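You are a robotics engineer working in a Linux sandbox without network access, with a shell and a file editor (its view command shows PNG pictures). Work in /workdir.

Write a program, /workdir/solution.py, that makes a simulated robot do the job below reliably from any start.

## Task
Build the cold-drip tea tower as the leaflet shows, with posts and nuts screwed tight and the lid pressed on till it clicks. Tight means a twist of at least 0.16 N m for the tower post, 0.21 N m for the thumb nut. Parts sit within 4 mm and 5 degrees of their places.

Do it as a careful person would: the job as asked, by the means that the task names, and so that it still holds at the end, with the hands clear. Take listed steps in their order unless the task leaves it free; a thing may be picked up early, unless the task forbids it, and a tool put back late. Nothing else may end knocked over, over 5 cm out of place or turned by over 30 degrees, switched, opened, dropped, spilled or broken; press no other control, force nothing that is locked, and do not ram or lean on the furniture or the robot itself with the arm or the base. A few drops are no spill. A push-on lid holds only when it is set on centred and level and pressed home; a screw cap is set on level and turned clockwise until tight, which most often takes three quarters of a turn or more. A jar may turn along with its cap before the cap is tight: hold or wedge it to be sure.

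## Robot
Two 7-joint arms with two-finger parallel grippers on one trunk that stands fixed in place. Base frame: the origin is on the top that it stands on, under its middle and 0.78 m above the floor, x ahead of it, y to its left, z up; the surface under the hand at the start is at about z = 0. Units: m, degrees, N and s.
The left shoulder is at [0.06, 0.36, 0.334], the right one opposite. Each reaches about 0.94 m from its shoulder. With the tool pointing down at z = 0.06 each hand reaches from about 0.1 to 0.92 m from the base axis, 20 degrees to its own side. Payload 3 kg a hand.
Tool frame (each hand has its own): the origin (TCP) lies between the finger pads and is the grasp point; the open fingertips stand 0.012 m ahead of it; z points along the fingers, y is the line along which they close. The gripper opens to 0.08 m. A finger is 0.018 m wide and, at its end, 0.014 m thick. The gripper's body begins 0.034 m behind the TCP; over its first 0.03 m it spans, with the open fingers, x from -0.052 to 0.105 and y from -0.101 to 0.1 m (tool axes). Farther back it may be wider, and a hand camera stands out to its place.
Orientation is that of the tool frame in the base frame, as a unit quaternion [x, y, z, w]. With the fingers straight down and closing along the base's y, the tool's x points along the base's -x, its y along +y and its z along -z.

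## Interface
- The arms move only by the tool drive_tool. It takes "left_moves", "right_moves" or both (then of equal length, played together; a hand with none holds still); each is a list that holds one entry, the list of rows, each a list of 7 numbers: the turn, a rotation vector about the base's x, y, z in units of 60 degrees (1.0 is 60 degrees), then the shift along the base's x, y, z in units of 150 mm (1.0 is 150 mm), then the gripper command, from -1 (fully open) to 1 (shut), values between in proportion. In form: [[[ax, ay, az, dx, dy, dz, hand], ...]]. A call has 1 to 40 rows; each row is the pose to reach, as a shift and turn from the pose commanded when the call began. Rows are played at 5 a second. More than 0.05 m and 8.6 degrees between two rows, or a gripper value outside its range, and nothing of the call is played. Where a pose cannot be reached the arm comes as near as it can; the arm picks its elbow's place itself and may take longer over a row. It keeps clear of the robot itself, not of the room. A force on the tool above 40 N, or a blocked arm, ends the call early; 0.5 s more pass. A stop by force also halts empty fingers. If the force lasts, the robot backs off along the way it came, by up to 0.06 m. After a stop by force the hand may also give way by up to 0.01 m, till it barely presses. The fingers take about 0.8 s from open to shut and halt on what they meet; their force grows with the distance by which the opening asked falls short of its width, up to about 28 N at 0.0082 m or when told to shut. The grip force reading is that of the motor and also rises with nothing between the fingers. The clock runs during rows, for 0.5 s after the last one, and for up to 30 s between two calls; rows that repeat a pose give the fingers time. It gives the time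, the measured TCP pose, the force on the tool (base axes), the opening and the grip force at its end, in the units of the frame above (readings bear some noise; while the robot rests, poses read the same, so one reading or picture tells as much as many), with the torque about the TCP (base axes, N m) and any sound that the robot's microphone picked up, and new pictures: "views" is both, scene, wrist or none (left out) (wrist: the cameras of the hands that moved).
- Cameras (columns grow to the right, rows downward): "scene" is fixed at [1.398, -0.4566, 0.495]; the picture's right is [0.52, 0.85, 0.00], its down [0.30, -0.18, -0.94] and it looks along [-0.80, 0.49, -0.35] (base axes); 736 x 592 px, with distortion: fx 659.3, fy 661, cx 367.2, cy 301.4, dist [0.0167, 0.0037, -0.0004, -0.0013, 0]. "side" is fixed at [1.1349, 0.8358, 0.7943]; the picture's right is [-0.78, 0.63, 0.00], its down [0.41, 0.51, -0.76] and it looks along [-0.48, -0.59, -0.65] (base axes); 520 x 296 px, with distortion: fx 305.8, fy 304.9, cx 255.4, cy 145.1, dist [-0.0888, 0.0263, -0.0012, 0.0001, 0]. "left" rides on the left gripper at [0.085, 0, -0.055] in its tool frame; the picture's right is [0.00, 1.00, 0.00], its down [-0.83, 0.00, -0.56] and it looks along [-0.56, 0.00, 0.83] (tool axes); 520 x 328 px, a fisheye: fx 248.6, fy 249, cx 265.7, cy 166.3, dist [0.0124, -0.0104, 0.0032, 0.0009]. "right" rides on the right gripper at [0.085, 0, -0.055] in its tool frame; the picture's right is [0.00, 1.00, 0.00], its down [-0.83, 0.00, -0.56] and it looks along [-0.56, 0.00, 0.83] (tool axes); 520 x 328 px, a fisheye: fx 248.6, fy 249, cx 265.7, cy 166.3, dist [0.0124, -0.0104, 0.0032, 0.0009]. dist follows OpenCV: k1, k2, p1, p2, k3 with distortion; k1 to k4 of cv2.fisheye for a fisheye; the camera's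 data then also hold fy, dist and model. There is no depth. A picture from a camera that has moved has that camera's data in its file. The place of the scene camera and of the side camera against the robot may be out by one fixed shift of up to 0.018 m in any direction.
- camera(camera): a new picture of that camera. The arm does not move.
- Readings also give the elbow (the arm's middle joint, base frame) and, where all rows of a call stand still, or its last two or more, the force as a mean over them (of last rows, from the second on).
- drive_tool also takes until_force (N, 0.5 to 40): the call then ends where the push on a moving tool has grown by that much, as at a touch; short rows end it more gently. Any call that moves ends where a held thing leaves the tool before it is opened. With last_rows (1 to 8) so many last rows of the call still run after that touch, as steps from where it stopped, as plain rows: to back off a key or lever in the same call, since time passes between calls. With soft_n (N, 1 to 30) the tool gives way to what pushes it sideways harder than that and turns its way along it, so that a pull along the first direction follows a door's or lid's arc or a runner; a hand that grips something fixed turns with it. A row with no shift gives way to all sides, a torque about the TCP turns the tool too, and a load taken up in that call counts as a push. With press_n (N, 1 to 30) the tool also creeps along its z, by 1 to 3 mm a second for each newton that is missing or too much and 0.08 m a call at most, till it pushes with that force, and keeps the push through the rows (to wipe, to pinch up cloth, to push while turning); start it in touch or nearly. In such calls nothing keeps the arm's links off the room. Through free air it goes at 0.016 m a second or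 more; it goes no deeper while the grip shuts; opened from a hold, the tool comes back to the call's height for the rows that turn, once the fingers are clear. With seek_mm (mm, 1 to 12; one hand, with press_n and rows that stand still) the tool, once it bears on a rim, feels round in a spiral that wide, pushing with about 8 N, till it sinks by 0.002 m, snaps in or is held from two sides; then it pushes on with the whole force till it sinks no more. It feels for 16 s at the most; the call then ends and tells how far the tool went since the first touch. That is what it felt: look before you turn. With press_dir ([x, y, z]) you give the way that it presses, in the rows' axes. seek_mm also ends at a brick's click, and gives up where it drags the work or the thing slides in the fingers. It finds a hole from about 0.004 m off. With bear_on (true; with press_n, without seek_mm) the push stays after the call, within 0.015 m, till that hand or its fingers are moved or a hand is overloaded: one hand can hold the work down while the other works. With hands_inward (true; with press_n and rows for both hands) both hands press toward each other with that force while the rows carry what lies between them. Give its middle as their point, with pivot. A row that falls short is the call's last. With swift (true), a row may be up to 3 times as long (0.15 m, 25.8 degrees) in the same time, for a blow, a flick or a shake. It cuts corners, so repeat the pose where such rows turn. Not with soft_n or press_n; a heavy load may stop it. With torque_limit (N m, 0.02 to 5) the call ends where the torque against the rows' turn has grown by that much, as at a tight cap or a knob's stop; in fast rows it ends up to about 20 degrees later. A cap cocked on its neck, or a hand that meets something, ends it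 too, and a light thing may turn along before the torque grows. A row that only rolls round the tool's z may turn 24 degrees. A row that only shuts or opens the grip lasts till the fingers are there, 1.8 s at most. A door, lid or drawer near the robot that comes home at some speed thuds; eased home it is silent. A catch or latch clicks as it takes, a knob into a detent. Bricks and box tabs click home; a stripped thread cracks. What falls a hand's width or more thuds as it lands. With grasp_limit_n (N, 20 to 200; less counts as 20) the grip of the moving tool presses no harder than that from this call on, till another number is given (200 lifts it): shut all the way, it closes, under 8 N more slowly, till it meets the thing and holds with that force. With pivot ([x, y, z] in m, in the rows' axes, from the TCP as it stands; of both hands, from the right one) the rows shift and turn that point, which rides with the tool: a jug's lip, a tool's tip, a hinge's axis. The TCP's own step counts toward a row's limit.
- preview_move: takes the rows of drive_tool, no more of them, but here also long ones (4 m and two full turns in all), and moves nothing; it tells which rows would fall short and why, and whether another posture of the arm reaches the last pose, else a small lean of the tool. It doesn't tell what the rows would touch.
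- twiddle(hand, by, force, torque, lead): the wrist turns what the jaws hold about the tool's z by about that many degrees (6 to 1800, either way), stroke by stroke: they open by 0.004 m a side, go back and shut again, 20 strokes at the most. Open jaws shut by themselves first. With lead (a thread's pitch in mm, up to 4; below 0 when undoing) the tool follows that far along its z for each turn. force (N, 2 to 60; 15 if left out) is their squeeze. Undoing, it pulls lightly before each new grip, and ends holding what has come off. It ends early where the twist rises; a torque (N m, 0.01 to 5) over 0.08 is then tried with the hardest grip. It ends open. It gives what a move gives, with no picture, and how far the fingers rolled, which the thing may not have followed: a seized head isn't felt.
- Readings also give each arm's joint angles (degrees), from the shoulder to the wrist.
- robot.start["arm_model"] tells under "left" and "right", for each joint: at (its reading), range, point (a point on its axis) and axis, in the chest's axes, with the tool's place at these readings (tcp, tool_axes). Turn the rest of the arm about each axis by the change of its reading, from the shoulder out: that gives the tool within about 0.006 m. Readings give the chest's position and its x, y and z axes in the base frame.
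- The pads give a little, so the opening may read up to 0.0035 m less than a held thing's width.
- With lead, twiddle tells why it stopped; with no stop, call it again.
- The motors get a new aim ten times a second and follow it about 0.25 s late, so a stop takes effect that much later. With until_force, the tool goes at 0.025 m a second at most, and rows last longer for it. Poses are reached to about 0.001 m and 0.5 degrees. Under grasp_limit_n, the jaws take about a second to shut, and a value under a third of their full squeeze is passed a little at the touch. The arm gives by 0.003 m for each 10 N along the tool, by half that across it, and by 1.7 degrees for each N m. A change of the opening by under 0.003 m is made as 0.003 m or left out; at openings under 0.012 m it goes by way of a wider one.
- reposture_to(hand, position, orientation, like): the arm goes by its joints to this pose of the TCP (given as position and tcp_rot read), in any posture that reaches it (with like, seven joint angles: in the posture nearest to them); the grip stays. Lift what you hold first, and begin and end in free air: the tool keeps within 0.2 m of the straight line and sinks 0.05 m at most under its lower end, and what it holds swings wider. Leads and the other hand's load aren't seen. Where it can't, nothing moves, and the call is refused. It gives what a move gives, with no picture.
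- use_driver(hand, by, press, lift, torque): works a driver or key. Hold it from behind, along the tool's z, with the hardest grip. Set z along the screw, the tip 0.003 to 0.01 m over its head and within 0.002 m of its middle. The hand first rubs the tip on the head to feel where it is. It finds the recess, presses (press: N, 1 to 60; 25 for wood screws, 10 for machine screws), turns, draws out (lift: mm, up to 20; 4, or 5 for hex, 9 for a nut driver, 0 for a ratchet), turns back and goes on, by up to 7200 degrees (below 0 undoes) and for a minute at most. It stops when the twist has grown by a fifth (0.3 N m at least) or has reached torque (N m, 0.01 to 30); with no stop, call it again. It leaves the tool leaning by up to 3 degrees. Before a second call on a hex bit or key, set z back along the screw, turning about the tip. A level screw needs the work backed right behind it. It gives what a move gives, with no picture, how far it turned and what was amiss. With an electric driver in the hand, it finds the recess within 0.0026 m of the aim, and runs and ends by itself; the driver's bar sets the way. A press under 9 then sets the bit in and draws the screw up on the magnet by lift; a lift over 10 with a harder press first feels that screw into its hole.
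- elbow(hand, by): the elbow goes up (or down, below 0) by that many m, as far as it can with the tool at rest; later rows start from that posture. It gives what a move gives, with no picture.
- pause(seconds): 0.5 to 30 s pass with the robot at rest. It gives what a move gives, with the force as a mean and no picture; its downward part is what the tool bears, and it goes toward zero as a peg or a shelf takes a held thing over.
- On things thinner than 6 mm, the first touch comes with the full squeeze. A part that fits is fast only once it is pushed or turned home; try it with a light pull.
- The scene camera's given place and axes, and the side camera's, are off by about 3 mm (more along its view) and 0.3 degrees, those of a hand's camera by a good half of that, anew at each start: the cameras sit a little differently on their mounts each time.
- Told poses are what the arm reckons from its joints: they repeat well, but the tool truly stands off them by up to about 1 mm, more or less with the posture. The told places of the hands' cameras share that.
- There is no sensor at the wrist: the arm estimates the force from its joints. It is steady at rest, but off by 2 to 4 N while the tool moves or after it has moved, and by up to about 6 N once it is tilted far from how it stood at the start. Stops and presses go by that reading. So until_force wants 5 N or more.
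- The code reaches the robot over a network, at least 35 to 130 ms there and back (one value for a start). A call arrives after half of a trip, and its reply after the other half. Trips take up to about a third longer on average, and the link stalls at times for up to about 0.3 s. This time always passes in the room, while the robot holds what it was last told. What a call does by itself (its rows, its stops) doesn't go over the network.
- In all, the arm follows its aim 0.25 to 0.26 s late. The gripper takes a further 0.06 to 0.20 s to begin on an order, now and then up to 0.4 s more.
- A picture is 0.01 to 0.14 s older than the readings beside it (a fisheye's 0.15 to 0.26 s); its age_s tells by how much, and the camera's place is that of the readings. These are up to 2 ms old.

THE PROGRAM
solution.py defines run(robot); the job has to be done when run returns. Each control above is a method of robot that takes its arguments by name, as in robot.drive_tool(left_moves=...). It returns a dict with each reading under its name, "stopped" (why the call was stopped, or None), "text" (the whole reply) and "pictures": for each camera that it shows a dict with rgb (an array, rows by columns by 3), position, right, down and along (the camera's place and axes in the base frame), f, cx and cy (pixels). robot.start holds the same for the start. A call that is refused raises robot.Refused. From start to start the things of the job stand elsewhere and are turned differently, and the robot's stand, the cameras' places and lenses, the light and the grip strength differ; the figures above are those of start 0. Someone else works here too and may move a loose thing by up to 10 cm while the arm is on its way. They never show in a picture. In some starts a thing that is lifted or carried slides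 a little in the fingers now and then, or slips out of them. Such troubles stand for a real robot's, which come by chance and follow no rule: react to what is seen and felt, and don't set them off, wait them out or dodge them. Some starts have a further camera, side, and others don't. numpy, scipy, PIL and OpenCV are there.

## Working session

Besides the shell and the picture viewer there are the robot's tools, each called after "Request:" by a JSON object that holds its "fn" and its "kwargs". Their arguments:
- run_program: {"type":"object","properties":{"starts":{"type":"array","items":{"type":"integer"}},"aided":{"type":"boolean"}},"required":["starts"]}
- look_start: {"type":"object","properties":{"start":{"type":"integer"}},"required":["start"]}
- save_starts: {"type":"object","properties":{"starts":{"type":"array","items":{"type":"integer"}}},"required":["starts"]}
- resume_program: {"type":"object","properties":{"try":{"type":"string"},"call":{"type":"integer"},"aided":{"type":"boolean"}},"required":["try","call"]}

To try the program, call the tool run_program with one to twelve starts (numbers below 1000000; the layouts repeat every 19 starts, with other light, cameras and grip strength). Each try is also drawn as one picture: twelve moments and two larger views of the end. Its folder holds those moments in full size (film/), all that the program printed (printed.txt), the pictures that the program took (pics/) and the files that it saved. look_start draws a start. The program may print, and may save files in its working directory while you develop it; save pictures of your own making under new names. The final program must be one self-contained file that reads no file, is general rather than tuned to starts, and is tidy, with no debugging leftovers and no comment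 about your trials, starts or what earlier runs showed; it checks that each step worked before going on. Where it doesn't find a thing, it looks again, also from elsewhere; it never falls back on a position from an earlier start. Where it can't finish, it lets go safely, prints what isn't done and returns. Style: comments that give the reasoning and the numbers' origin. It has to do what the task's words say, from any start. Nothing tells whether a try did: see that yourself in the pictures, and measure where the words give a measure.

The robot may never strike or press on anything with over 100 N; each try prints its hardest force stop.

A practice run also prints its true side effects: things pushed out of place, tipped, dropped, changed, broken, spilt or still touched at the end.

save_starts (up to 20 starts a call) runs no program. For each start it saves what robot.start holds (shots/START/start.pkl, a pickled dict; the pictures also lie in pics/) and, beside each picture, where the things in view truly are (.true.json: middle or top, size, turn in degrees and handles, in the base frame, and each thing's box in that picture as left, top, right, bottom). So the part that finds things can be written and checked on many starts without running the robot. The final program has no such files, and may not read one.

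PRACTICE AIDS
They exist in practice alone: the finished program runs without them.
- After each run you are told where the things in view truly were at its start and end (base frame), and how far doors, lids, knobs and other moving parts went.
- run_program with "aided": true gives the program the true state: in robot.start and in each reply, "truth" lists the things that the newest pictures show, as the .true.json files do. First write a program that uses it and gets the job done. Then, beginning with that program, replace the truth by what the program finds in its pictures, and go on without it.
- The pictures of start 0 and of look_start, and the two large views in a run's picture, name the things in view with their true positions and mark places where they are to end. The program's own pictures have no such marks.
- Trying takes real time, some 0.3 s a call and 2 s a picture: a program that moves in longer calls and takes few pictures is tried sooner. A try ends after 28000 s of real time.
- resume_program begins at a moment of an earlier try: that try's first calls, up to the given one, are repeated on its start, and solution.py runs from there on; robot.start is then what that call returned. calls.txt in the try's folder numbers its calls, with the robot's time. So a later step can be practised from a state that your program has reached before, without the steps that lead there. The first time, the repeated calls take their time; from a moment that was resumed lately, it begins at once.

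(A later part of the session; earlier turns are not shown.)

```bash
cd /workdir && cat src/d_search.py
```

```text
# ---------------------------------------------------------------- finding things on the table

class Chart:
    """Several views laid over each other on level planes above a patch of the table.

    An outline is sharp only on the plane at its own height, where all views agree on it;
    reflections and things of another height smear out.
    """
    CELL = 0.002

    def __init__(self, views, low, high):
        xs, ys = (np.arange(a, b, self.CELL) for a, b in zip(low, high))
        self.ground = np.dstack([*np.meshgrid(xs, ys), np.zeros((len(ys), len(xs)))])
        self.views, self.corners = views, (low, high)
        self.fields = {}

    def layers(self, z):
        """Each view's picture of the plane at height z, and a weight that favours steep, near sight."""
        rows, columns = self.ground.shape[:2]
        coarse = cv2.resize(self.ground, (columns // 3, rows // 3)) + z * EZ
        for view in self.views:
            ray = view.eye - coarse
            steep = np.clip(unit(ray)[..., 2], 0, 1) ** 3 / np.linalg.norm(ray, axis=-1)
            pixels, steep = (cv2.resize(a.astype(np.float32), (columns, rows))
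                             for a in (view.project(coarse), steep))
            yield (cv2.remap(view.image, pixels, None, cv2.INTER_LINEAR),
                   cv2.remap(view.open_area, pixels, None, cv2.INTER_NEAREST) * steep)

    def edges(self, z):
        level = round(z / 0.004)
        if level not in self.fields:
            total, weights = 0, 0.2
            for image, weight in self.layers(level * 0.004):
                total = total + edge_field(image, 2.5 * View.FAINT) * weight[..., None]
                weights = weights + weight
            self.fields[level] = total * (self.table / weights)[..., None]
        return self.fields[level]

    def matches(self, z, points, tangents):
        """For each cell, how well a level outline at height z, centred there, is borne out."""
        cells = np.round(points[:, :2] / self.CELL).astype(int)
        half = np.abs(cells).max()
        kernel = np.zeros((2 * half + 1, 2 * half + 1, 2), np.float32)
        np.add.at(kernel, (cells[:, 1] + half, cells[:, 0] + half), -doubled(tangents) / len(points))
        return sum(cv2.filter2D(self.edges(z)[..., k], -1, kernel[..., k], borderType=cv2.BORDER_CONSTANT)
                   for k in (0, 1))

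    def colour(self, z):
        """The plane's colour, taken from the darker views: a glint on the table is in few of them."""
        total, weights = 0, 1e-9
        for image, weight in self.layers(z):
            weight = weight / (image.sum(2) / 100 + 0.3) ** 2
            total, weights = total + image * weight[..., None], weights + weight
        return cv2.GaussianBlur(total / weights[..., None], (0, 0), 2)

    def best(self, poses, scores, count):
        """The likeliest of the poses shifted along the table, given a chart of scores for each; 2 cm apart."""
        top, which = -np.inf, 0
        for index, score in enumerate(scores):
            top, which = np.maximum(top, score), np.where(score > top, index, which)
        rows, columns = np.nonzero((top >= cv2.dilate(top, np.ones((21, 21)))) * self.table)
        return [shift(*self.ground[rows[k], columns[k]]) @ poses[which[rows[k], columns[k]]]
                for k in np.argsort(-top[rows, columns])[:count]]

    def by_edges(self, shape, poses, count):
        """Where the edges that a shape shows from above are borne out, in layers up to 0.12 m."""
        def score(pose):
            points, tangents = shape.edges(apply(inverse(pose), EZ), 0.002)
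            points, tangents = apply(pose, points), unit((tangents @ pose[:3, :3].T)[:, :2])
            layer = np.round(points[:, 2] / 0.008)
            return sum(np.mean(part) * self.matches(points[part, 2].mean(), points[part], tangents[part])
                       for part in (layer == k for k in range(16)) if np.mean(part) > 0.1)
        return self.best(poses, map(score, poses), count)

    def by_patch(self, image, footprint, yaws, count):
        """Where an image of the table is brighter on a footprint than in the 2.4 cm around it."""
        def score(pose):
            cells = np.round(apply(pose, footprint)[:, :2] / self.CELL).astype(int)
            half = np.abs(cells).max() + 15
            inside = np.zeros((2 * half + 1, 2 * half + 1), np.float32)
            inside[cells[:, 1] + half, cells[:, 0] + half] = 1
            inside = cv2.morphologyEx(inside, cv2.MORPH_CLOSE, np.ones((7, 7)))
            around = cv2.dilate(inside, cv2.getStructuringElement(cv2.MORPH_ELLIPSE, (25, 25))) - inside
            return cv2.filter2D(image.astype(np.float32), -1, inside / inside.sum() - around / around.sum(),
                                borderType=cv2.BORDER_CONSTANT)
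        poses = [turn(yaw * EZ) for yaw in yaws]
        return self.best(poses, map(score, poses), count)

    @cached_property
    def bare(self):
        """True where the table itself shows: it is redder than all but the dark shelf."""
        colour = self.colour(0) + 2
        return colour[..., 0] > 1.3 * colour[..., 1]

    @cached_property
    def table(self):
        """1 within the table's rim; on the robot's side it goes on to the end of the chart."""
        solid = cv2.morphologyEx(self.bare.astype(np.uint8), cv2.MORPH_OPEN, np.ones((5, 5)))
        rims = cv2.findContours(solid, cv2.RETR_EXTERNAL, cv2.CHAIN_APPROX_SIMPLE)[0]
        if not rims:
            raise Failed("the table is not to be seen")
        rim = max(rims, key=cv2.contourArea)
        return cv2.fillConvexPoly(0 * solid, cv2.convexHull(np.vstack([rim, rim * np.int32([0, 1])])), 1)

    def clear_of(self, things):
        """0 under the things, 1 elsewhere."""
        clear = np.ones(self.ground.shape[:2], np.uint8)
        for thing in things:
            cells = (thing.cloud() - self.ground[0, 0])[:, :2] / self.CELL
            cv2.fillConvexPoly(clear, cv2.convexHull(cells.astype(np.int32)), 0)
        return clear

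    def blackness(self, z):
        """1 where it is as dark as the table but not brown; red less blue is not changed by a white glint."""
        red, green, blue = np.moveaxis(self.colour(z), 2, 0)
        brown, bright = (image / np.median(image[self.bare]) for image in (red - blue, green))
        return np.clip(1.5 - 2 * brown, 0, 1) * np.clip(2.3 - bright, 0, 1) * (red > 0) * self.table


def spins(shape):
    """The turns about its own axis that leave a shape looking the same."""
    return np.array([turn(yaw * EZ) for yaw in range(0, 360, 10 if shape.is_round else 180)])


def resting(shape, tilt, yaws):
    """Poses of a thing that touches the table at that tilt, with its middle over the origin."""
    pose = turn(tilt * EY) @ shift(z=-shape.height / 2)
    pose = shift(z=-apply(pose, shape.cloud)[:, 2].min()) @ pose
    return [turn(yaw * EZ) @ pose for yaw in yaws]


def freedom(thing):
    """How a thing on the table may be off: shelves lean on their rest, toppled things on anything."""
    toppled = thing.shape.is_round and tilt_of(thing.pose) > 1
    return LOOSE if toppled or thing.shape in SHELVES else STANDING


def nearest_views(thing, views, count=6):
    corners = thing.cloud()[::len(thing.shape.cloud) // 12]
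    return sorted(views, key=lambda v: -v.shows(corners).mean() / np.linalg.norm(v.eye - thing.middle))[:count]


def judge(thing, views, screens=()):
    """Rate the thing's pose by its edges, and by its colours, which can halve the rating."""
    tints = [likeness(colour, stuff) for stuff, colour in colours(thing, views, screens).items()]
    thing.match = agreement([thing], views, screens=screens)[0] * (1 + np.prod(tints)) / 2


def settle(guess, views, slack=None, screens=()):
    """Fit a guess to the pictures and rate it."""
    views, floor = nearest_views(guess, views), guess.cloud()[:, 2].min()
    slack = freedom(guess) if slack is None else slack
    fit([guess], views, slack, screens, (9, 7, 6, 5, 4, 3, 2, 1.5) if slack is LOOSE else (4, 3, 2))
    judge(guess, views, screens)
    if guess.shape.is_round:        # a fit that has left its support, or sunk into the table, is a chance match
        lowest = guess.cloud()[:, 2].min()
        guess.match *= 0.5 + 0.5 / (1 + ((lowest - floor) / 0.01) ** 4 + (min(lowest, 0) / 0.004) ** 4)
    return guess


def overlap(a, b):
    """Whether two things claim the same place."""
    small, large = sorted((a.cloud(), b.cloud()), key=len)
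    within = (small[:, 2] > large[:, 2].min()) & (small[:, 2] < large[:, 2].max())
    return (np.mean(cKDTree(large[:, :2]).query(small[:, :2])[0] < 0.006) > 0.5
            and within.any() and np.ptp(small[within, 2]) > 0.005)


def alike(a, b):
    """Whether two things are one and the same, as far as an overview can tell."""
    return (a.shape is b.shape and np.linalg.norm(a.middle - b.middle) < 0.01
            and np.linalg.norm(swing(a.pose[:3, 2], b.pose[:3, 2])) < 10)


def stands_in_block(thing):
    """A post would hardly, and a vessel cannot, stand upright anywhere else."""
    return thing.shape in BLOCK_SEATS and tilt_of(thing.pose) < 5 and thing.pose[2, 3] > 0.002


def ranked(things):
    return sorted(things, key=lambda thing: -thing.match)


def choose(guesses, wanted, known):
    """Give each wanted shape its best guess, the surest first, on a spot that is still free."""
    wanted, chosen = list(wanted), []
    for guess in ranked(guesses):
        rivals = [thing for thing in (*known, *chosen)
                  if not (thing.shape is BLOCK and guess.shape in BLOCK_SEATS)]
        if guess.match > SEEN and guess.shape in wanted and not any(overlap(guess, r) for r in rivals):
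            wanted.remove(guess.shape)
            chosen.append(guess)
    return chosen


def scenery(chart):
    """The leaflet, by the outline of its paper, and the teapot, which hardly shows an edge, by its colour."""
    paper = Chart([view.paper() for view in chart.views], *chart.corners)
    paper.table = cv2.erode(chart.table, np.ones((15, 15)))     # the floor beyond the rim is pale too
    places = paper.by_edges(LEAFLET, resting(LEAFLET, LEAFLET_LEAN, range(-60, 61, 2)), 6)
    leaflet = ranked(settle(Thing(LEAFLET, pose), paper.views) for pose in places)[0]
    place, = chart.by_patch(chart.blackness(0.06), TEAPOT.cloud, range(0, 180, 10), 1)
    return [leaflet, Thing(TEAPOT, place)]


def chart_guesses(chart, shape):
    """Where the chart shows a thing's edges as they are when it stands, or those of a lying post."""
    poses = resting(shape, 0, [0] if shape.is_round else range(0, 180, 4))
    if shape in SHELVES:        # they lie on the table, on a 12 mm rest, or on other things
        poses = np.concatenate([shift(z=z) @ poses for z in (0.008, 0.028)])
    places = chart.by_edges(shape, poses, 6 if shape.is_round else 3)
    if shape is POST:
        places += chart.by_edges(POST, resting(POST, 90, range(0, 360, 5)), 4)
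    return [Thing(shape, pose) for pose in places]


def seated_guesses(chart, block):
    """The parts that may stand in the block. They and its empty holes tell which way round it stands."""
    ways = [[settle(Thing(BLOCK, pose), chart.views),
             *(settle(Thing(shape, pose @ seat), chart.views) for shape in BLOCK_SEATS for seat in BLOCK_SEATS[shape])]
            for pose in block.pose @ spins(BLOCK)]
    right_way, *parts = max(ways, key=lambda way: sum(max(thing.match - SEEN, 0) for thing in way))
    block.pose = right_way.pose
    return parts


def search(chart, wanted, known, before=()):
    """Find things of the wanted shapes: standing on the table, in the parts block, or as they were before."""
    guesses = [guess for shape in dict.fromkeys(wanted) for guess in chart_guesses(chart, shape)]
    guesses += [copy(thing) for thing in before if thing.shape in wanted]
    guesses = [settle(guess, chart.views) for guess in guesses]
    for block in choose(guesses, [BLOCK], known):
        guesses += seated_guesses(chart, block)
    return choose(guesses, wanted, known)


def hiding_places(chart, shape, known):
    """Sets of spots on which a fallen part may lie: by unexplained patches of its colour, and on boards."""
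    coloured = showing(chart.colour(min(shape.height / 2, 0.025)), [*shape.patches][-1])
    coloured = cv2.morphologyEx(coloured, cv2.MORPH_CLOSE, np.ones((11, 11)))       # over print and bands
    coloured = cv2.morphologyEx(coloured, cv2.MORPH_TOPHAT, np.ones((45, 45)))      # no part is 9 cm wide
    for place in chart.by_patch(coloured * chart.table * chart.clear_of(known), shape.cloud, [0], 8):
        yield place[:3, 3] + level_shifts(0.028, 0.004)
    for thing in known:
        if thing.shape in (BASE, BLOCK, *SHELVES):
            low, high, _ = thing.shape.boxes[0]
            yield apply(thing.pose, lattice(spaced(low[0], high[0], 0.004), spaced(low[1], high[1], 0.004), [high[2]]))


def tumbled_guesses(shape, views, spots, count, screens=()):
    """The poses that agree best, each at another tilt, of a part that lies any way up on any of the spots."""
    middle, best = spots.mean(0), []
    rough = [view.blurred(middle, 0.0012) for view in nearest_views(Thing(shape, shift(*middle)), views, 4)]
    for tilt in range(0, 181, 18) if shape.is_round else [0]:
        yaws = spaced(0, 360, 18 / (np.sin(np.radians(tilt)) + 0.01))[1:] if shape.is_round else range(0, 180, 4)
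        tried = [Thing(shape, shift(*middle) @ pose) for pose in resting(shape, tilt, yaws)]
        for thing in tried:
            thing.match = slide([thing], rough, spots - middle, screens)
        best.append(ranked(tried)[0])
    return [settle(thing, views, LOOSE, screens) for thing in ranked(best)[:count]]
```

```bash
cd /workdir && cat src/e_reach.py src/f_arm.py
```

```text
# ---------------------------------------------------------------- reach and clearance

class Linkage:
    """One arm's joints, worked on stacks of poses, with balls that enclose its links."""
    BENT = 36       # the elbow is straight at 27 degrees, where the arm is hard to steer

    def __init__(self, model, chest):
        self.rest = np.array(model["at"])
        self.low, self.high = np.transpose(model["range"])
        self.low[3] = self.BENT
        self.points = apply(chest, model["point"])
        self.axes = unit(np.array(model["axis"]) @ chest[:3, :3].T)
        self.tool = chest @ frame(model["tcp"], model["tool_axes"])
        self.shoulder = self.points[0]
        _, _, upper, elbow, wrist, _, flange = self.points
        hinge, along_fore, across = self.axes[3:6]
        along_fore = along_fore * np.sign(along_fore @ (wrist - elbow))     # the arms mirror each other
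        along_upper, along_tool = unit(upper - self.shoulder), self.tool[:3, 2]
        inward = -across * np.sign(across[1] * self.shoulder[1])    # the wrist's motor stands out this way
        balls = [(2, upper - d * along_upper, 0.063) for d in (0.04, 0.10, 0.16, 0.22)]
        balls += [(2, elbow + d * hinge, 0.058) for d in (-0.06, 0, 0.06)]
        balls += [(4, wrist - d * along_fore + side * inward, radius) for d, side, radius in (
            (0.33, 0, 0.06), (0.28, 0, 0.06), (0.22, 0, 0.057), (0.18, 0.05, 0.045), (0.14, 0.08, 0.035),
            (0.10, 0.087, 0.035), (0.06, 0.093, 0.035), (0, 0.082, 0.054), (0, 0.04, 0.054), (0, -0.005, 0.054))]
        balls += [(5, flange - d * along_tool, 0.049) for d in (0.06, 0.10, 0.145)]
        balls += [(5, (wrist + flange - 0.107 * along_tool) / 2, 0.05)]
        self.links, self.centres, self.radii = map(np.array, zip(*balls))

    def motions(self, joints):
        """How each of the seven links has moved from its rest, for each row of joint angles."""
        motions = [np.eye(4)]
        for point, axis, angles in zip(self.points, self.axes, (joints - self.rest).T):
            step = np.tile(np.eye(4), (len(joints), 1, 1))
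            step[:, :3, :3] = Rotation.from_rotvec(angles[:, None] * axis, degrees=True).as_matrix()
            step[:, :3, 3] = point - step[:, :3, :3] @ point
            motions.append(motions[-1] @ step)
        return np.stack(motions[1:], 1)

    def tools(self, joints):
        return self.motions(joints)[:, -1] @ self.tool

    def balls(self, joints):
        motions = self.motions(joints)[:, self.links]
        return np.einsum("nbij,bj->nbi", motions[..., :3, :3], self.centres) + motions[..., :3, 3]

    def follow(self, joints, poses, free=np.ones(7), rounds=12):
        """The nearest joint angles for the poses, and their least distance from a limit (-1: out of reach)."""
        joints = np.broadcast_to(joints, (len(poses), 7)).astype(float)
        lever = 0.3     # weighs turns against shifts
        for _ in range(rounds):
            motions = self.motions(joints)
            tools = motions[:, -1] @ self.tool
            axes = np.einsum("nbij,bj->nbi", motions[..., :3, :3], self.axes)
            points = np.einsum("nbij,bj->nbi", motions[..., :3, :3], self.points) + motions[..., :3, 3]
            rates = np.dstack([np.cross(axes, tools[:, None, :3, 3] - points), lever * axes]) * free[:, None]
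            askew = Rotation.from_matrix(poses[:, :3, :3] @ tools[:, :3, :3].swapaxes(1, 2)).as_rotvec()
            miss = np.hstack([poses[:, :3, 3] - tools[:, :3, 3], lever * askew])
            step = np.degrees(rates @ np.linalg.solve(rates.swapaxes(1, 2) @ rates + 1e-4 * np.eye(6),
                                                      miss[..., None]))[..., 0]
            joints += step / np.maximum(np.abs(step).max(1, keepdims=True) / 25, 1)
            joints = np.clip(joints, self.low, self.high)
        spare = np.minimum(joints - self.low, self.high - joints).min(1)
        return joints, np.where(np.linalg.norm(miss, axis=1) < 0.001, spare, -1)

    def solve(self, poses, seeds):
        """Like follow, from elbow-up postures that seeds give: the third joint, which stays, the fifth and sixth."""
        out = poses[:, :3, 3] - 0.2 * poses[:, :3, 2] - self.shoulder
        joints = np.tile([0.0, 30, 0, 100, 0, 0, 0], (len(poses), 1))
        joints[:, [2, 4, 5]] = seeds
        joints[:, 0] = heading(out.T) * self.axes[0, 2] - 0.7 * joints[:, 2]
        askew = inverse(self.tools(joints)) @ poses
        roll = heading((askew[:, 0, 0] + askew[:, 1, 1], askew[:, 1, 0] - askew[:, 0, 1]))
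        middle = (self.low[6] + self.high[6]) / 2
        joints[:, 6] = (roll * (self.axes[6] @ self.tool[:3, 2]) - middle + 180) % 360 - 180 + middle
        return self.follow(joints, poses, free=np.array([1, 1, 0, 1, 1, 1, 1]), rounds=16)


class Obstacles:
    """The table and a cloud of points that the arm has to keep off."""
    FAR = 0.05      # gaps wider than this are all the same

    def __init__(self, things):
        self.points = np.concatenate([np.zeros((1, 3)), *(thing.cloud() for thing in things)])
        self.tree = cKDTree(self.points)

    def gaps(self, points, radii=0.0):
        """For each row of points or balls, the narrowest gap to the cloud or the table."""
        distances = self.tree.query(points, distance_upper_bound=self.FAR + np.max(radii))[0]
        return np.minimum((np.minimum(distances, points[..., 2]) - radii).min(-1), self.FAR)

    def hand_gaps(self, tools, opening):
        """For each tool pose, the gaps at the fingers and at the hand's body."""
        low, high = (np.array(side, np.float32) for side in list(zip(*hand_boxes(opening)))[:2])
        corners = np.array([lattice(*zip(a, b)) for a, b in zip(low, high)])
        gaps = np.empty((len(tools), len(low)))
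        for gap, tool in zip(gaps, tools):
            local = apply(inverse(tool), self.points).astype(np.float32)
            local = local[((local > low.min(0) - self.FAR) & (local < high.max(0) + self.FAR)).all(1), None]
            outside = np.maximum(np.maximum(low - local, local - high), 0)
            gap[:] = np.sqrt(np.einsum("pbk,pbk->pb", outside, outside).min(0, initial=self.FAR ** 2))
            gap[:] = np.minimum(gap, apply(tool, corners)[..., 2].min(1))
        return np.stack([gaps[:, :FINGER_BOXES].min(1), gaps[:, FINGER_BOXES:].min(1)], 1)
# ---------------------------------------------------------------- moving an arm

WIDE_OPEN = 0.08
Stance = namedtuple("Stance", "cost tool joints")


class Arm:
    """One arm: its readings, what it holds, and the ways to move it."""
    ROW_TIME, ROW_TURN, ROWS = 0.2, 8.0, 40     # what drive_tool allows, with a little to spare

    def __init__(self, robot, side):
        self.robot, self.side = robot, side
        chest = frame(robot.start["chest position"], robot.start["chest axes"])
        self.linkage = Linkage(robot.start["arm_model"][side], chest)
        self.mount = np.eye(4)      # the camera's true pose in its told frame
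        self.asked = WIDE_OPEN      # the opening last asked for
        self.load = None            # the thing in the fingers
        self.hold = None            # and its pose in the tool frame
        self.source = None          # a stance in which it can be lowered if all else fails
        self.dead_ends = []         # postures to which no way was found
        self.sounds = ""            # all that was heard during this arm's moves
        self.read(robot.start)

    def read(self, reply):
        def own(name):
            return np.array(reply[f"{self.side}_{name}"])
        self.reply = reply
        self.tool = frame(own("position"), Rotation.from_quat(own("tcp_rot")).as_matrix().T)
        self.joints, self.opening = own("joint angles"), float(own("grip_width"))
        self.sounds += reply.get("heard") or ""
        if self.load:
            self.load.pose = self.tool @ self.hold
            if self.opening < 0.003 or "left the tool" in (reply["stopped"] or ""):     # no part is that thin
                lost, self.load = self.load, None
                raise Failed(f"the {lost.name} has slipped out of the {self.side} hand")

    def drive(self, poses, openings=None, **options):
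        """Play one row for each pose; gives whether the robot stopped early.

        Rows count from the pose last commanded. Counting them from the measured pose instead
        is the same in free air, and under load it keeps the push.
        """
        openings = np.broadcast_to(self.asked if openings is None else openings, len(poses))
        for first in range(0, len(poses), self.ROWS):
            rows = [[*turn_between(self.tool, pose) / 60, *(pose - self.tool)[:3, 3] / 0.15,
                     1 - 2 * opening / WIDE_OPEN]
                    for pose, opening in zip(poses[first:first + self.ROWS], openings[first:])]
            self.read(self.robot.drive_tool(**{f"{self.side}_moves": [np.array(rows).tolist()]}, **options))
            self.asked = openings[first + len(rows) - 1]
            if self.reply["stopped"]:
                return True
        return False

    def way(self, *goals, speed=0.15):
        """Rows along straight lines through the goals."""
        poses = [self.tool]
        for goal in goals:
            start = poses[-1]
            count = int(1 + max(np.linalg.norm((goal - start)[:3, 3]) / (speed * self.ROW_TIME),
                                np.linalg.norm(turn_between(start, goal)) / self.ROW_TURN))
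            poses += [between(start, goal, (k + 1) / count) for k in range(count)]
        return poses[1:]

    def move(self, *goals, speed=0.15, opening=None):
        """Go through free air, and make sure of arriving."""
        stopped = self.drive(self.way(*goals, speed=speed), opening)
        if stopped or np.linalg.norm((goals[-1] - self.tool)[:3, 3]) > 0.012:
            raise Failed(f"the {self.side} hand did not get where it was sent: {self.reply['stopped']}")

    def lower(self, goal):
        """Go the last bit slowly, and stop at once if the hand meets something; gives whether it arrived."""
        for _ in range(2):      # the force estimate can jump by itself
            self.drive(self.way(goal, speed=0.025), until_force=8)
            if np.linalg.norm((goal - self.tool)[:3, 3]) < 0.003:
                return True
        return False

    def look(self):
        """A picture by a call of its own: one that came with a move could be older than the move's end."""
        self.drive([self.tool], views="wrist")
        return View(self.reply["pictures"][self.side], self.tool, self.opening, self.mount, self.load)

    def set_fingers(self, opening, **options):
        self.drive([self.tool] * 2, opening, **options)

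    def grip(self, width, squeeze=200):
        """Shut the fingers on a thing of about that width; a squeeze of 200 N means no limit."""
        self.set_fingers(0, grasp_limit_n=squeeze)
        if not -0.0045 < self.opening - width < 0.003:      # the pads give by up to 3.5 mm
            raise Failed(f"the {self.side} hand closed to {self.opening:.3f} m on a part of {width:.3f} m")

    def stance(self, tools, obstacles, opening, approach=0.08, sweep=()):
        """The cheapest of these tool poses to come straight down on, or None if none is clear.

        sweep lists motions that the tool must be able to follow from there. Narrow gaps,
        joints near their limits, a leaning tool and an elbow turned aside all cost.
        """
        if not len(tools):
            return None
        tools = np.asarray(tools)
        leans = 180 - tilt_of(tools)
        wrists = ((0, 50), (0, 140), (-90, 90), (90, 90))       # a leaning tool is reached in several ways
        seeds = np.array([(k, swivel, *wrist) for k, lean in enumerate(leans) for swivel in (0, -25, 25, -55, 55)
                          for wrist in (wrists if lean > 25 else wrists[:1])])
        joints, spare = self.linkage.solve(tools[seeds[:, 0]], seeds[:, 1:])
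        for posture in self.dead_ends:
            spare[np.abs(joints - posture).max(1) < 15] = -1
        which, joints, spare = seeds[spare > 3, 0], joints[spare > 3], spare[spare > 3]
        if not len(which):
            return None
        column = [shift(z=rise) for rise in spaced(0, approach, 0.027)]
        gap = Obstacles.FAR
        for motions in (column, sweep):
            moved = joints
            for motion in motions:
                moved, left = self.linkage.follow(moved, motion @ tools[which], rounds=4)
                spare = np.minimum(spare, left)
                gap = np.minimum(gap, obstacles.gaps(self.linkage.balls(moved), self.linkage.radii))
        costs = ((leans[which] / 40) ** 2 + np.abs(joints[:, 2]) / 100
                 + 4 * np.exp(-spare / 10) + 6 * np.exp(-gap / 0.01))
        best, judged = None, set()
        for k in sorted(np.flatnonzero((spare > 3) & (gap > 0.005)), key=costs.__getitem__):
            if best and costs[k] > best.cost:
                break
            if which[k] not in judged:
                judged.add(which[k])
                fingers, body = obstacles.hand_gaps([*column, *sweep] @ tools[which[k]], opening).min(0)
                cost = costs[k] + 2 * np.exp(-fingers / 0.004) + 6 * np.exp(-body / 0.007)
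                if fingers > 0.0005 and body > 0.0035 and (not best or cost < best.cost):
                    best = Stance(cost, tools[which[k]], joints[k])
        return best

    def route(self, stance, obstacles, least_rise, margin):
        """The lowest way to a point above the stance that keeps the margin: a rise and the postures after it."""
        linkage = self.linkage
        hand = np.concatenate([lattice(*(spaced(a, b, 0.025) for a, b in zip(*box[:2])))
                               for box in hand_boxes(self.opening)])
        if self.load:
            hand = np.vstack([hand, apply(self.hold, self.load.shape.cloud[::3])])

        def clear(joints):
            return ((obstacles.gaps(apply(linkage.tools(joints), hand)) > margin)
                    & (obstacles.gaps(linkage.balls(joints), linkage.radii) > margin / 2))

        def column(tool, joints, least):
            for rise in np.arange(least, 0.42, 0.04):
                (joints,), spare = linkage.follow(joints, shift(z=rise) @ tool[None])
                if spare[0] < 0:
                    return
                if clear(joints[None]):
                    yield rise, joints

        hoist = np.array([0, -1, 0, 0, 0, 1, 0])    # shoulder up and wrist down: the tool rises, upright
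        arches = [(0, ()), *product((8, 16, 28, 45), ((0.5,), (0.1, 0.9)))]
        ways = product(column(self.tool, self.joints, 0), column(stance.tool, stance.joints, least_rise), arches)
        for (rise, start), (_, end), (arch, shares) in sorted(
                ways, key=lambda way: way[0][0] + way[1][0] + np.sqrt(way[2][0]) / 10):
            tops = [np.clip(start + share * (end - start) + arch * hoist, linkage.low + 3, linkage.high - 3)
                    for share in shares]
            legs = [np.linspace(a, b, 4 + int(np.abs(b - a).max() / 3)) for a, b in pairwise([start, *tops, end])]
            if all(clear(leg[::5]).all() and clear(leg).all() for leg in legs):
                return rise, [joints for leg in legs for joints in self.stops(leg)]
        return None

    def stops(self, leg):
        """Where to stop on a way by the joints: reposture_to lets the tool stray by 0.2 m and sag by 0.05 m."""
        path = self.linkage.tools(leg)[:, :3, 3]
        stray = np.linalg.norm(path - np.linspace(path[0], path[-1], len(path)), axis=1).max()
        if stray < 0.15 and min(path[0, 2], path[-1, 2]) - path[:, 2].min() < 0.03:
            return [leg[-1]]
        return self.stops(leg[:len(leg) // 2 + 1]) + self.stops(leg[len(leg) // 2:])

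    def travel(self, stance, obstacles, least_rise=0.0):
        """Rise, then swing by the joints to a point above the stance.

        Going by the joints keeps the elbow in the planned place; rows would let it wander.
        """
        route = self.route(stance, obstacles, least_rise, 0.025) or self.route(stance, obstacles, least_rise, 0.01)
        if not route:
            self.dead_ends.append(stance.joints)
            raise NoWay(f"there is no clear way for the {self.side} arm")
        rise, postures = route
        if rise:
            self.move(shift(z=rise) @ self.tool)
        for joints in postures:
            self.take_posture(joints)

    def take_posture(self, joints, halvings=3):
        """A swing that the robot refuses is made in halves, and in the end by rows."""
        tool = self.linkage.tools(joints[None])[0]
        try:
            self.read(self.robot.reposture_to(
                hand=self.side, position=tool[:3, 3].tolist(), like=joints.tolist(),
                orientation=Rotation.from_matrix(tool[:3, :3]).as_quat().tolist()))
        except self.robot.Refused:
            if halvings:
                self.take_posture((self.joints + joints) / 2, halvings - 1)
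                self.take_posture(joints, halvings - 1)
            else:
                self.move(tool)
        if self.reply["stopped"]:
            raise Failed(f"the {self.side} arm stopped on its way: {self.reply['stopped']}")
```

```bash
cd /workdir && cat src/g_bench.py
```

```text
# ---------------------------------------------------------------- the table and what is on it

KIT = [POST, POST, CARAFE, FUNNEL, PALE_SHELF, CHAMBER, STONE, SPREADER, DARK_SHELF, NUT, NUT, TANK, LID]
BYSTANDERS = [BLOCK, BEAKER, BOWL, BOWL, BOWL]
CLEAR_CUT = (BASE, BLOCK, CARAFE, FUNNEL, STONE, SPREADER, NUT, LID)     # sharp edges, known height
IN_REACH = (0.12, -0.70), (0.98, 0.80)      # corners of the part of the table that is searched

# Where the right camera looks from (x, y, yaw), in three directions for the calibration;
# the left one's places mirror these about the middle of the searched part.
STATIONS = ((0.40, -0.28, 0), (0.64, -0.42, 0), (0.64, -0.12, 0), (0.55, -0.10, 90),
            (0.50, -0.12, 180), (0.56, -0.44, 150), (0.76, -0.27, 180))
STATION_HEIGHT, STATION_PITCH = 0.41, 20    # the fingers pass well over the leaflet, the tallest thing
SURVEY_OFFSETS = ((0, 0, 0), (-0.04, 0.08, 30), (0.02, -0.08, -30))
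# Yaws and pitches for a close look from the robot's side; with the last the hand is behind the camera.
AIMS = ((0, 0), (-25, 0), (25, 0), (0, -20), (180, 60))


class Bench:
    """Both arms and all that is known about the things on the table."""

    def __init__(self, robot):
        self.arms = [Arm(robot, side) for side in ("right", "left")]
        self.parked, self.calibrated = set(), False
        self.surveys, self.chart = 0, None
        self.loose = []         # parts still to be fitted, and things that only stand there
        self.tower = []         # the base and the parts on it

    def obstacles(self, without=()):
        things = [thing for thing in self.loose + self.tower if thing not in without]
        if not things:          # before the first look, anything up to the leaflet's height may be anywhere
            things = [Thing(Shape("unknown", boxes=board(1.0, 1.6, 0)), shift(0.5, 0, 0.27))]
        return Obstacles(things)

    def park(self, arm):
        """Send an arm out to its own side, where it is in neither the way nor the view."""
        if arm not in self.parked:
            if not self.visit(arm, [tool_pose((0.36, 1.75 * arm.linkage.shoulder[1], 0.42))]):
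                raise Failed(f"the {arm.side} arm cannot be sent aside")
            self.parked.add(arm)

    def use(self, arm):
        """Only one arm is over the table at a time."""
        for other in self.arms:
            if other is not arm:
                self.park(other)
        self.parked.discard(arm)

    def nearer_arm(self, thing):
        return min(self.arms, key=lambda arm: np.linalg.norm(thing.middle - arm.linkage.shoulder))

    def visit(self, arm, tools):
        """Go to the best of these tool poses, or as low above it as is clear; gives whether there was one."""
        obstacles = self.obstacles(without=[arm.load])
        stance = arm.stance(tools, obstacles, arm.opening, approach=0)
        if stance:
            with suppress(NoWay):
                arm.travel(stance, obstacles)
                return True
        return False

    def close_looks(self, arm, point):
        """Pictures of a spot from four sides, each from as near as the hand can get."""
        self.use(arm)
        views = []
        for side in (-90, 0, 90, 180):
            aims = np.array([tool_pose(point, side + yaw, pitch) for yaw, pitch in AIMS])
            if any(self.visit(arm, aims @ shift(*-CAMERA - away * SIGHT)) for away in (0.17, 0.23, 0.32)):
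                views.append(arm.look())
        return views

    def overview(self, arm):
        """Pictures of the arm's half of the table; each survey takes them from other places."""
        self.use(arm)
        dx, dy, dyaw = SURVEY_OFFSETS[self.surveys % len(SURVEY_OFFSETS)]
        views = []
        for x, y, yaw in STATIONS:
            if arm.side == "left":
                y, yaw = np.sum(IN_REACH, 0)[1] - y, -yaw
            tool = tool_pose((x + dx, y + dy, STATION_HEIGHT), yaw + dyaw, STATION_PITCH) @ shift(*-CAMERA)
            if self.visit(arm, [tool, shift(z=0.06) @ tool]):
                views.append(arm.look())
        return views

    def survey(self, places):
        """Look over the whole table; find the base and all that is not yet on it.

        places gives, by shape, further spots on which a missing part may have come to lie.
        """
        views = {arm: self.overview(arm) for arm in self.arms}
        self.surveys += 1
        before, wanted = self.loose, KIT + BYSTANDERS
        for part in self.tower[1:]:
            wanted.remove(part.shape)
        if not self.calibrated:
            self.read_chart(sum(views.values(), []), wanted)
            for arm in self.arms:
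                self.calibrate_camera(arm, views[arm])
            self.calibrated = True
        self.read_chart(sum(views.values(), []), wanted)
        doubts = []
        for part in (thing for thing in self.loose if thing.shape in KIT):
            as_before = not before or any(alike(part, old) for old in before)
            if as_before and part.match > SURE or stands_in_block(part):
                wanted.remove(part.shape)
            else:
                doubts.append(part)
        for shape in (shape for shape in wanted if shape in KIT):
            self.hunt(self.suspects(shape, doubts, places))

    def read_chart(self, views, wanted):
        self.chart = Chart(views, *IN_REACH)
        fixed = scenery(self.chart)
        for base in search(self.chart, [BASE], fixed):
            self.tower = self.tower or [base]
            self.move_tower(onto(self.tower[0], base.pose))
        if not self.tower:
            raise Failed("the tower's base is not to be seen")
        self.loose = fixed + search(self.chart, wanted, fixed + self.tower, self.loose)

    def suspects(self, shape, doubts, places):
        """Guesses for a part that has toppled, fallen or been moved: the chart's first, then in any pose."""
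        for guess in doubts:
            if guess.shape is shape and guess in self.loose:
                self.loose.remove(guess)
                yield guess
        known = self.tower + [thing for thing in self.loose if thing.match > SURE or thing.shape in (LEAFLET, shape)]
        guesses = choose([guess for spots in hiding_places(self.chart, shape, known)
                          for guess in tumbled_guesses(shape, self.chart.views, spots, 4)], [shape] * 3, known)
        if shape in places:
            guesses += tumbled_guesses(shape, self.chart.views, places[shape], 1, self.screens(self.tower[0]))
        yield from ranked(guesses)

    def hunt(self, guesses):
        """Look closely at one guess after the other till the part is found."""
        found = []
        for guess in guesses:
            found += self.examine(guess)
            if any(thing.match > SURE for thing in found):
                break
        self.loose += [thing for thing in ranked(found)[:1] if thing.match > LIKELY]

    def examine(self, guess):
        """The guess and its part in all other tilts there, fitted to close pictures and rated."""
        self.loose.append(guess)        # the hand has to keep clear of it
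        views = self.close_looks(self.nearer_arm(guess), guess.middle)
        self.loose.remove(guess)
        views += nearest_views(guess, self.chart.views, 4 - len(views))
        spots = np.append(guess.middle[:2], guess.cloud()[:, 2].min()) + level_shifts(0.018, 0.002)
        screens = self.screens(guess)
        return [settle(guess, views, LOOSE, screens), *tumbled_guesses(guess.shape, views, spots, 11, screens)]

    def calibrate_camera(self, arm, views):
        """Calibrate on the overview, then again with close looks all round one part.

        The overview alone leaves the camera up to 2 mm off along its line of sight.
        """
        marks = [thing for thing in self.loose + self.tower[:1] if thing.shape in CLEAR_CUT
                 and tilt_of(thing.pose) < 1 and agreement([thing], nearest_views(thing, views)) > SEEN]
        if not marks:
            raise Failed(f"the {arm.side} camera sees nothing to be calibrated on")
        calibrate(marks, views)
        near = min(marks, key=lambda thing: np.linalg.norm(thing.middle - arm.linkage.shoulder - 0.55 * EX))
        close = self.close_looks(arm, near.at(near.shape.height))
        calibrate([thing for thing in marks if agreement([thing], close) > 1.5 * SEEN], views + close)

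    def screens(self, *things):
        """What may hide the things: a hand's load, and their neighbours but for those of glass."""
        near = [other for other in self.loose + self.tower if other.shape not in (CARAFE, *VESSELS, TEAPOT)
                and np.linalg.norm((other.middle - things[0].middle)[:2]) < other.shape.radius + 0.1]
        return [other for other in {*near, *(arm.load for arm in self.arms)} if other and other not in things]

    def locate(self, things, views, slack):
        """Correct the pose of a part, or of the whole tower, which should be within a centimetre of it."""
        screens, found = self.screens(*things), [copy(thing) for thing in things]
        slide(found, views, level_shifts(0.01, 0.001), screens)
        fit(found, views, slack, screens)
        here, *along = agreement(found, views[-3:], np.outer((0, -0.005, 0.005), found[0].pose[:3, 0]), screens)
        if here < LIKELY or here < max(along) + 0.03:     # a board that was moved lengthwise keeps its long edges
            raise Failed(f"the {things[0].name} is not where it was")
        for thing, there in zip(things, found):
            thing.pose, thing.match = there.pose, here

    def move_tower(self, motion):
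        for part in self.tower:
            part.pose = motion @ part.pose

    def locate_tower(self, views):
        """The light base creeps when it is worked on. Each fit starts from the table, so errors don't add up."""
        base = self.tower[0].pose
        self.move_tower(shift(*base[:2, 3]) @ turn(heading(base[:3, 0]) * EZ) @ inverse(base))
        self.locate(self.tower, views, STANDING)
```

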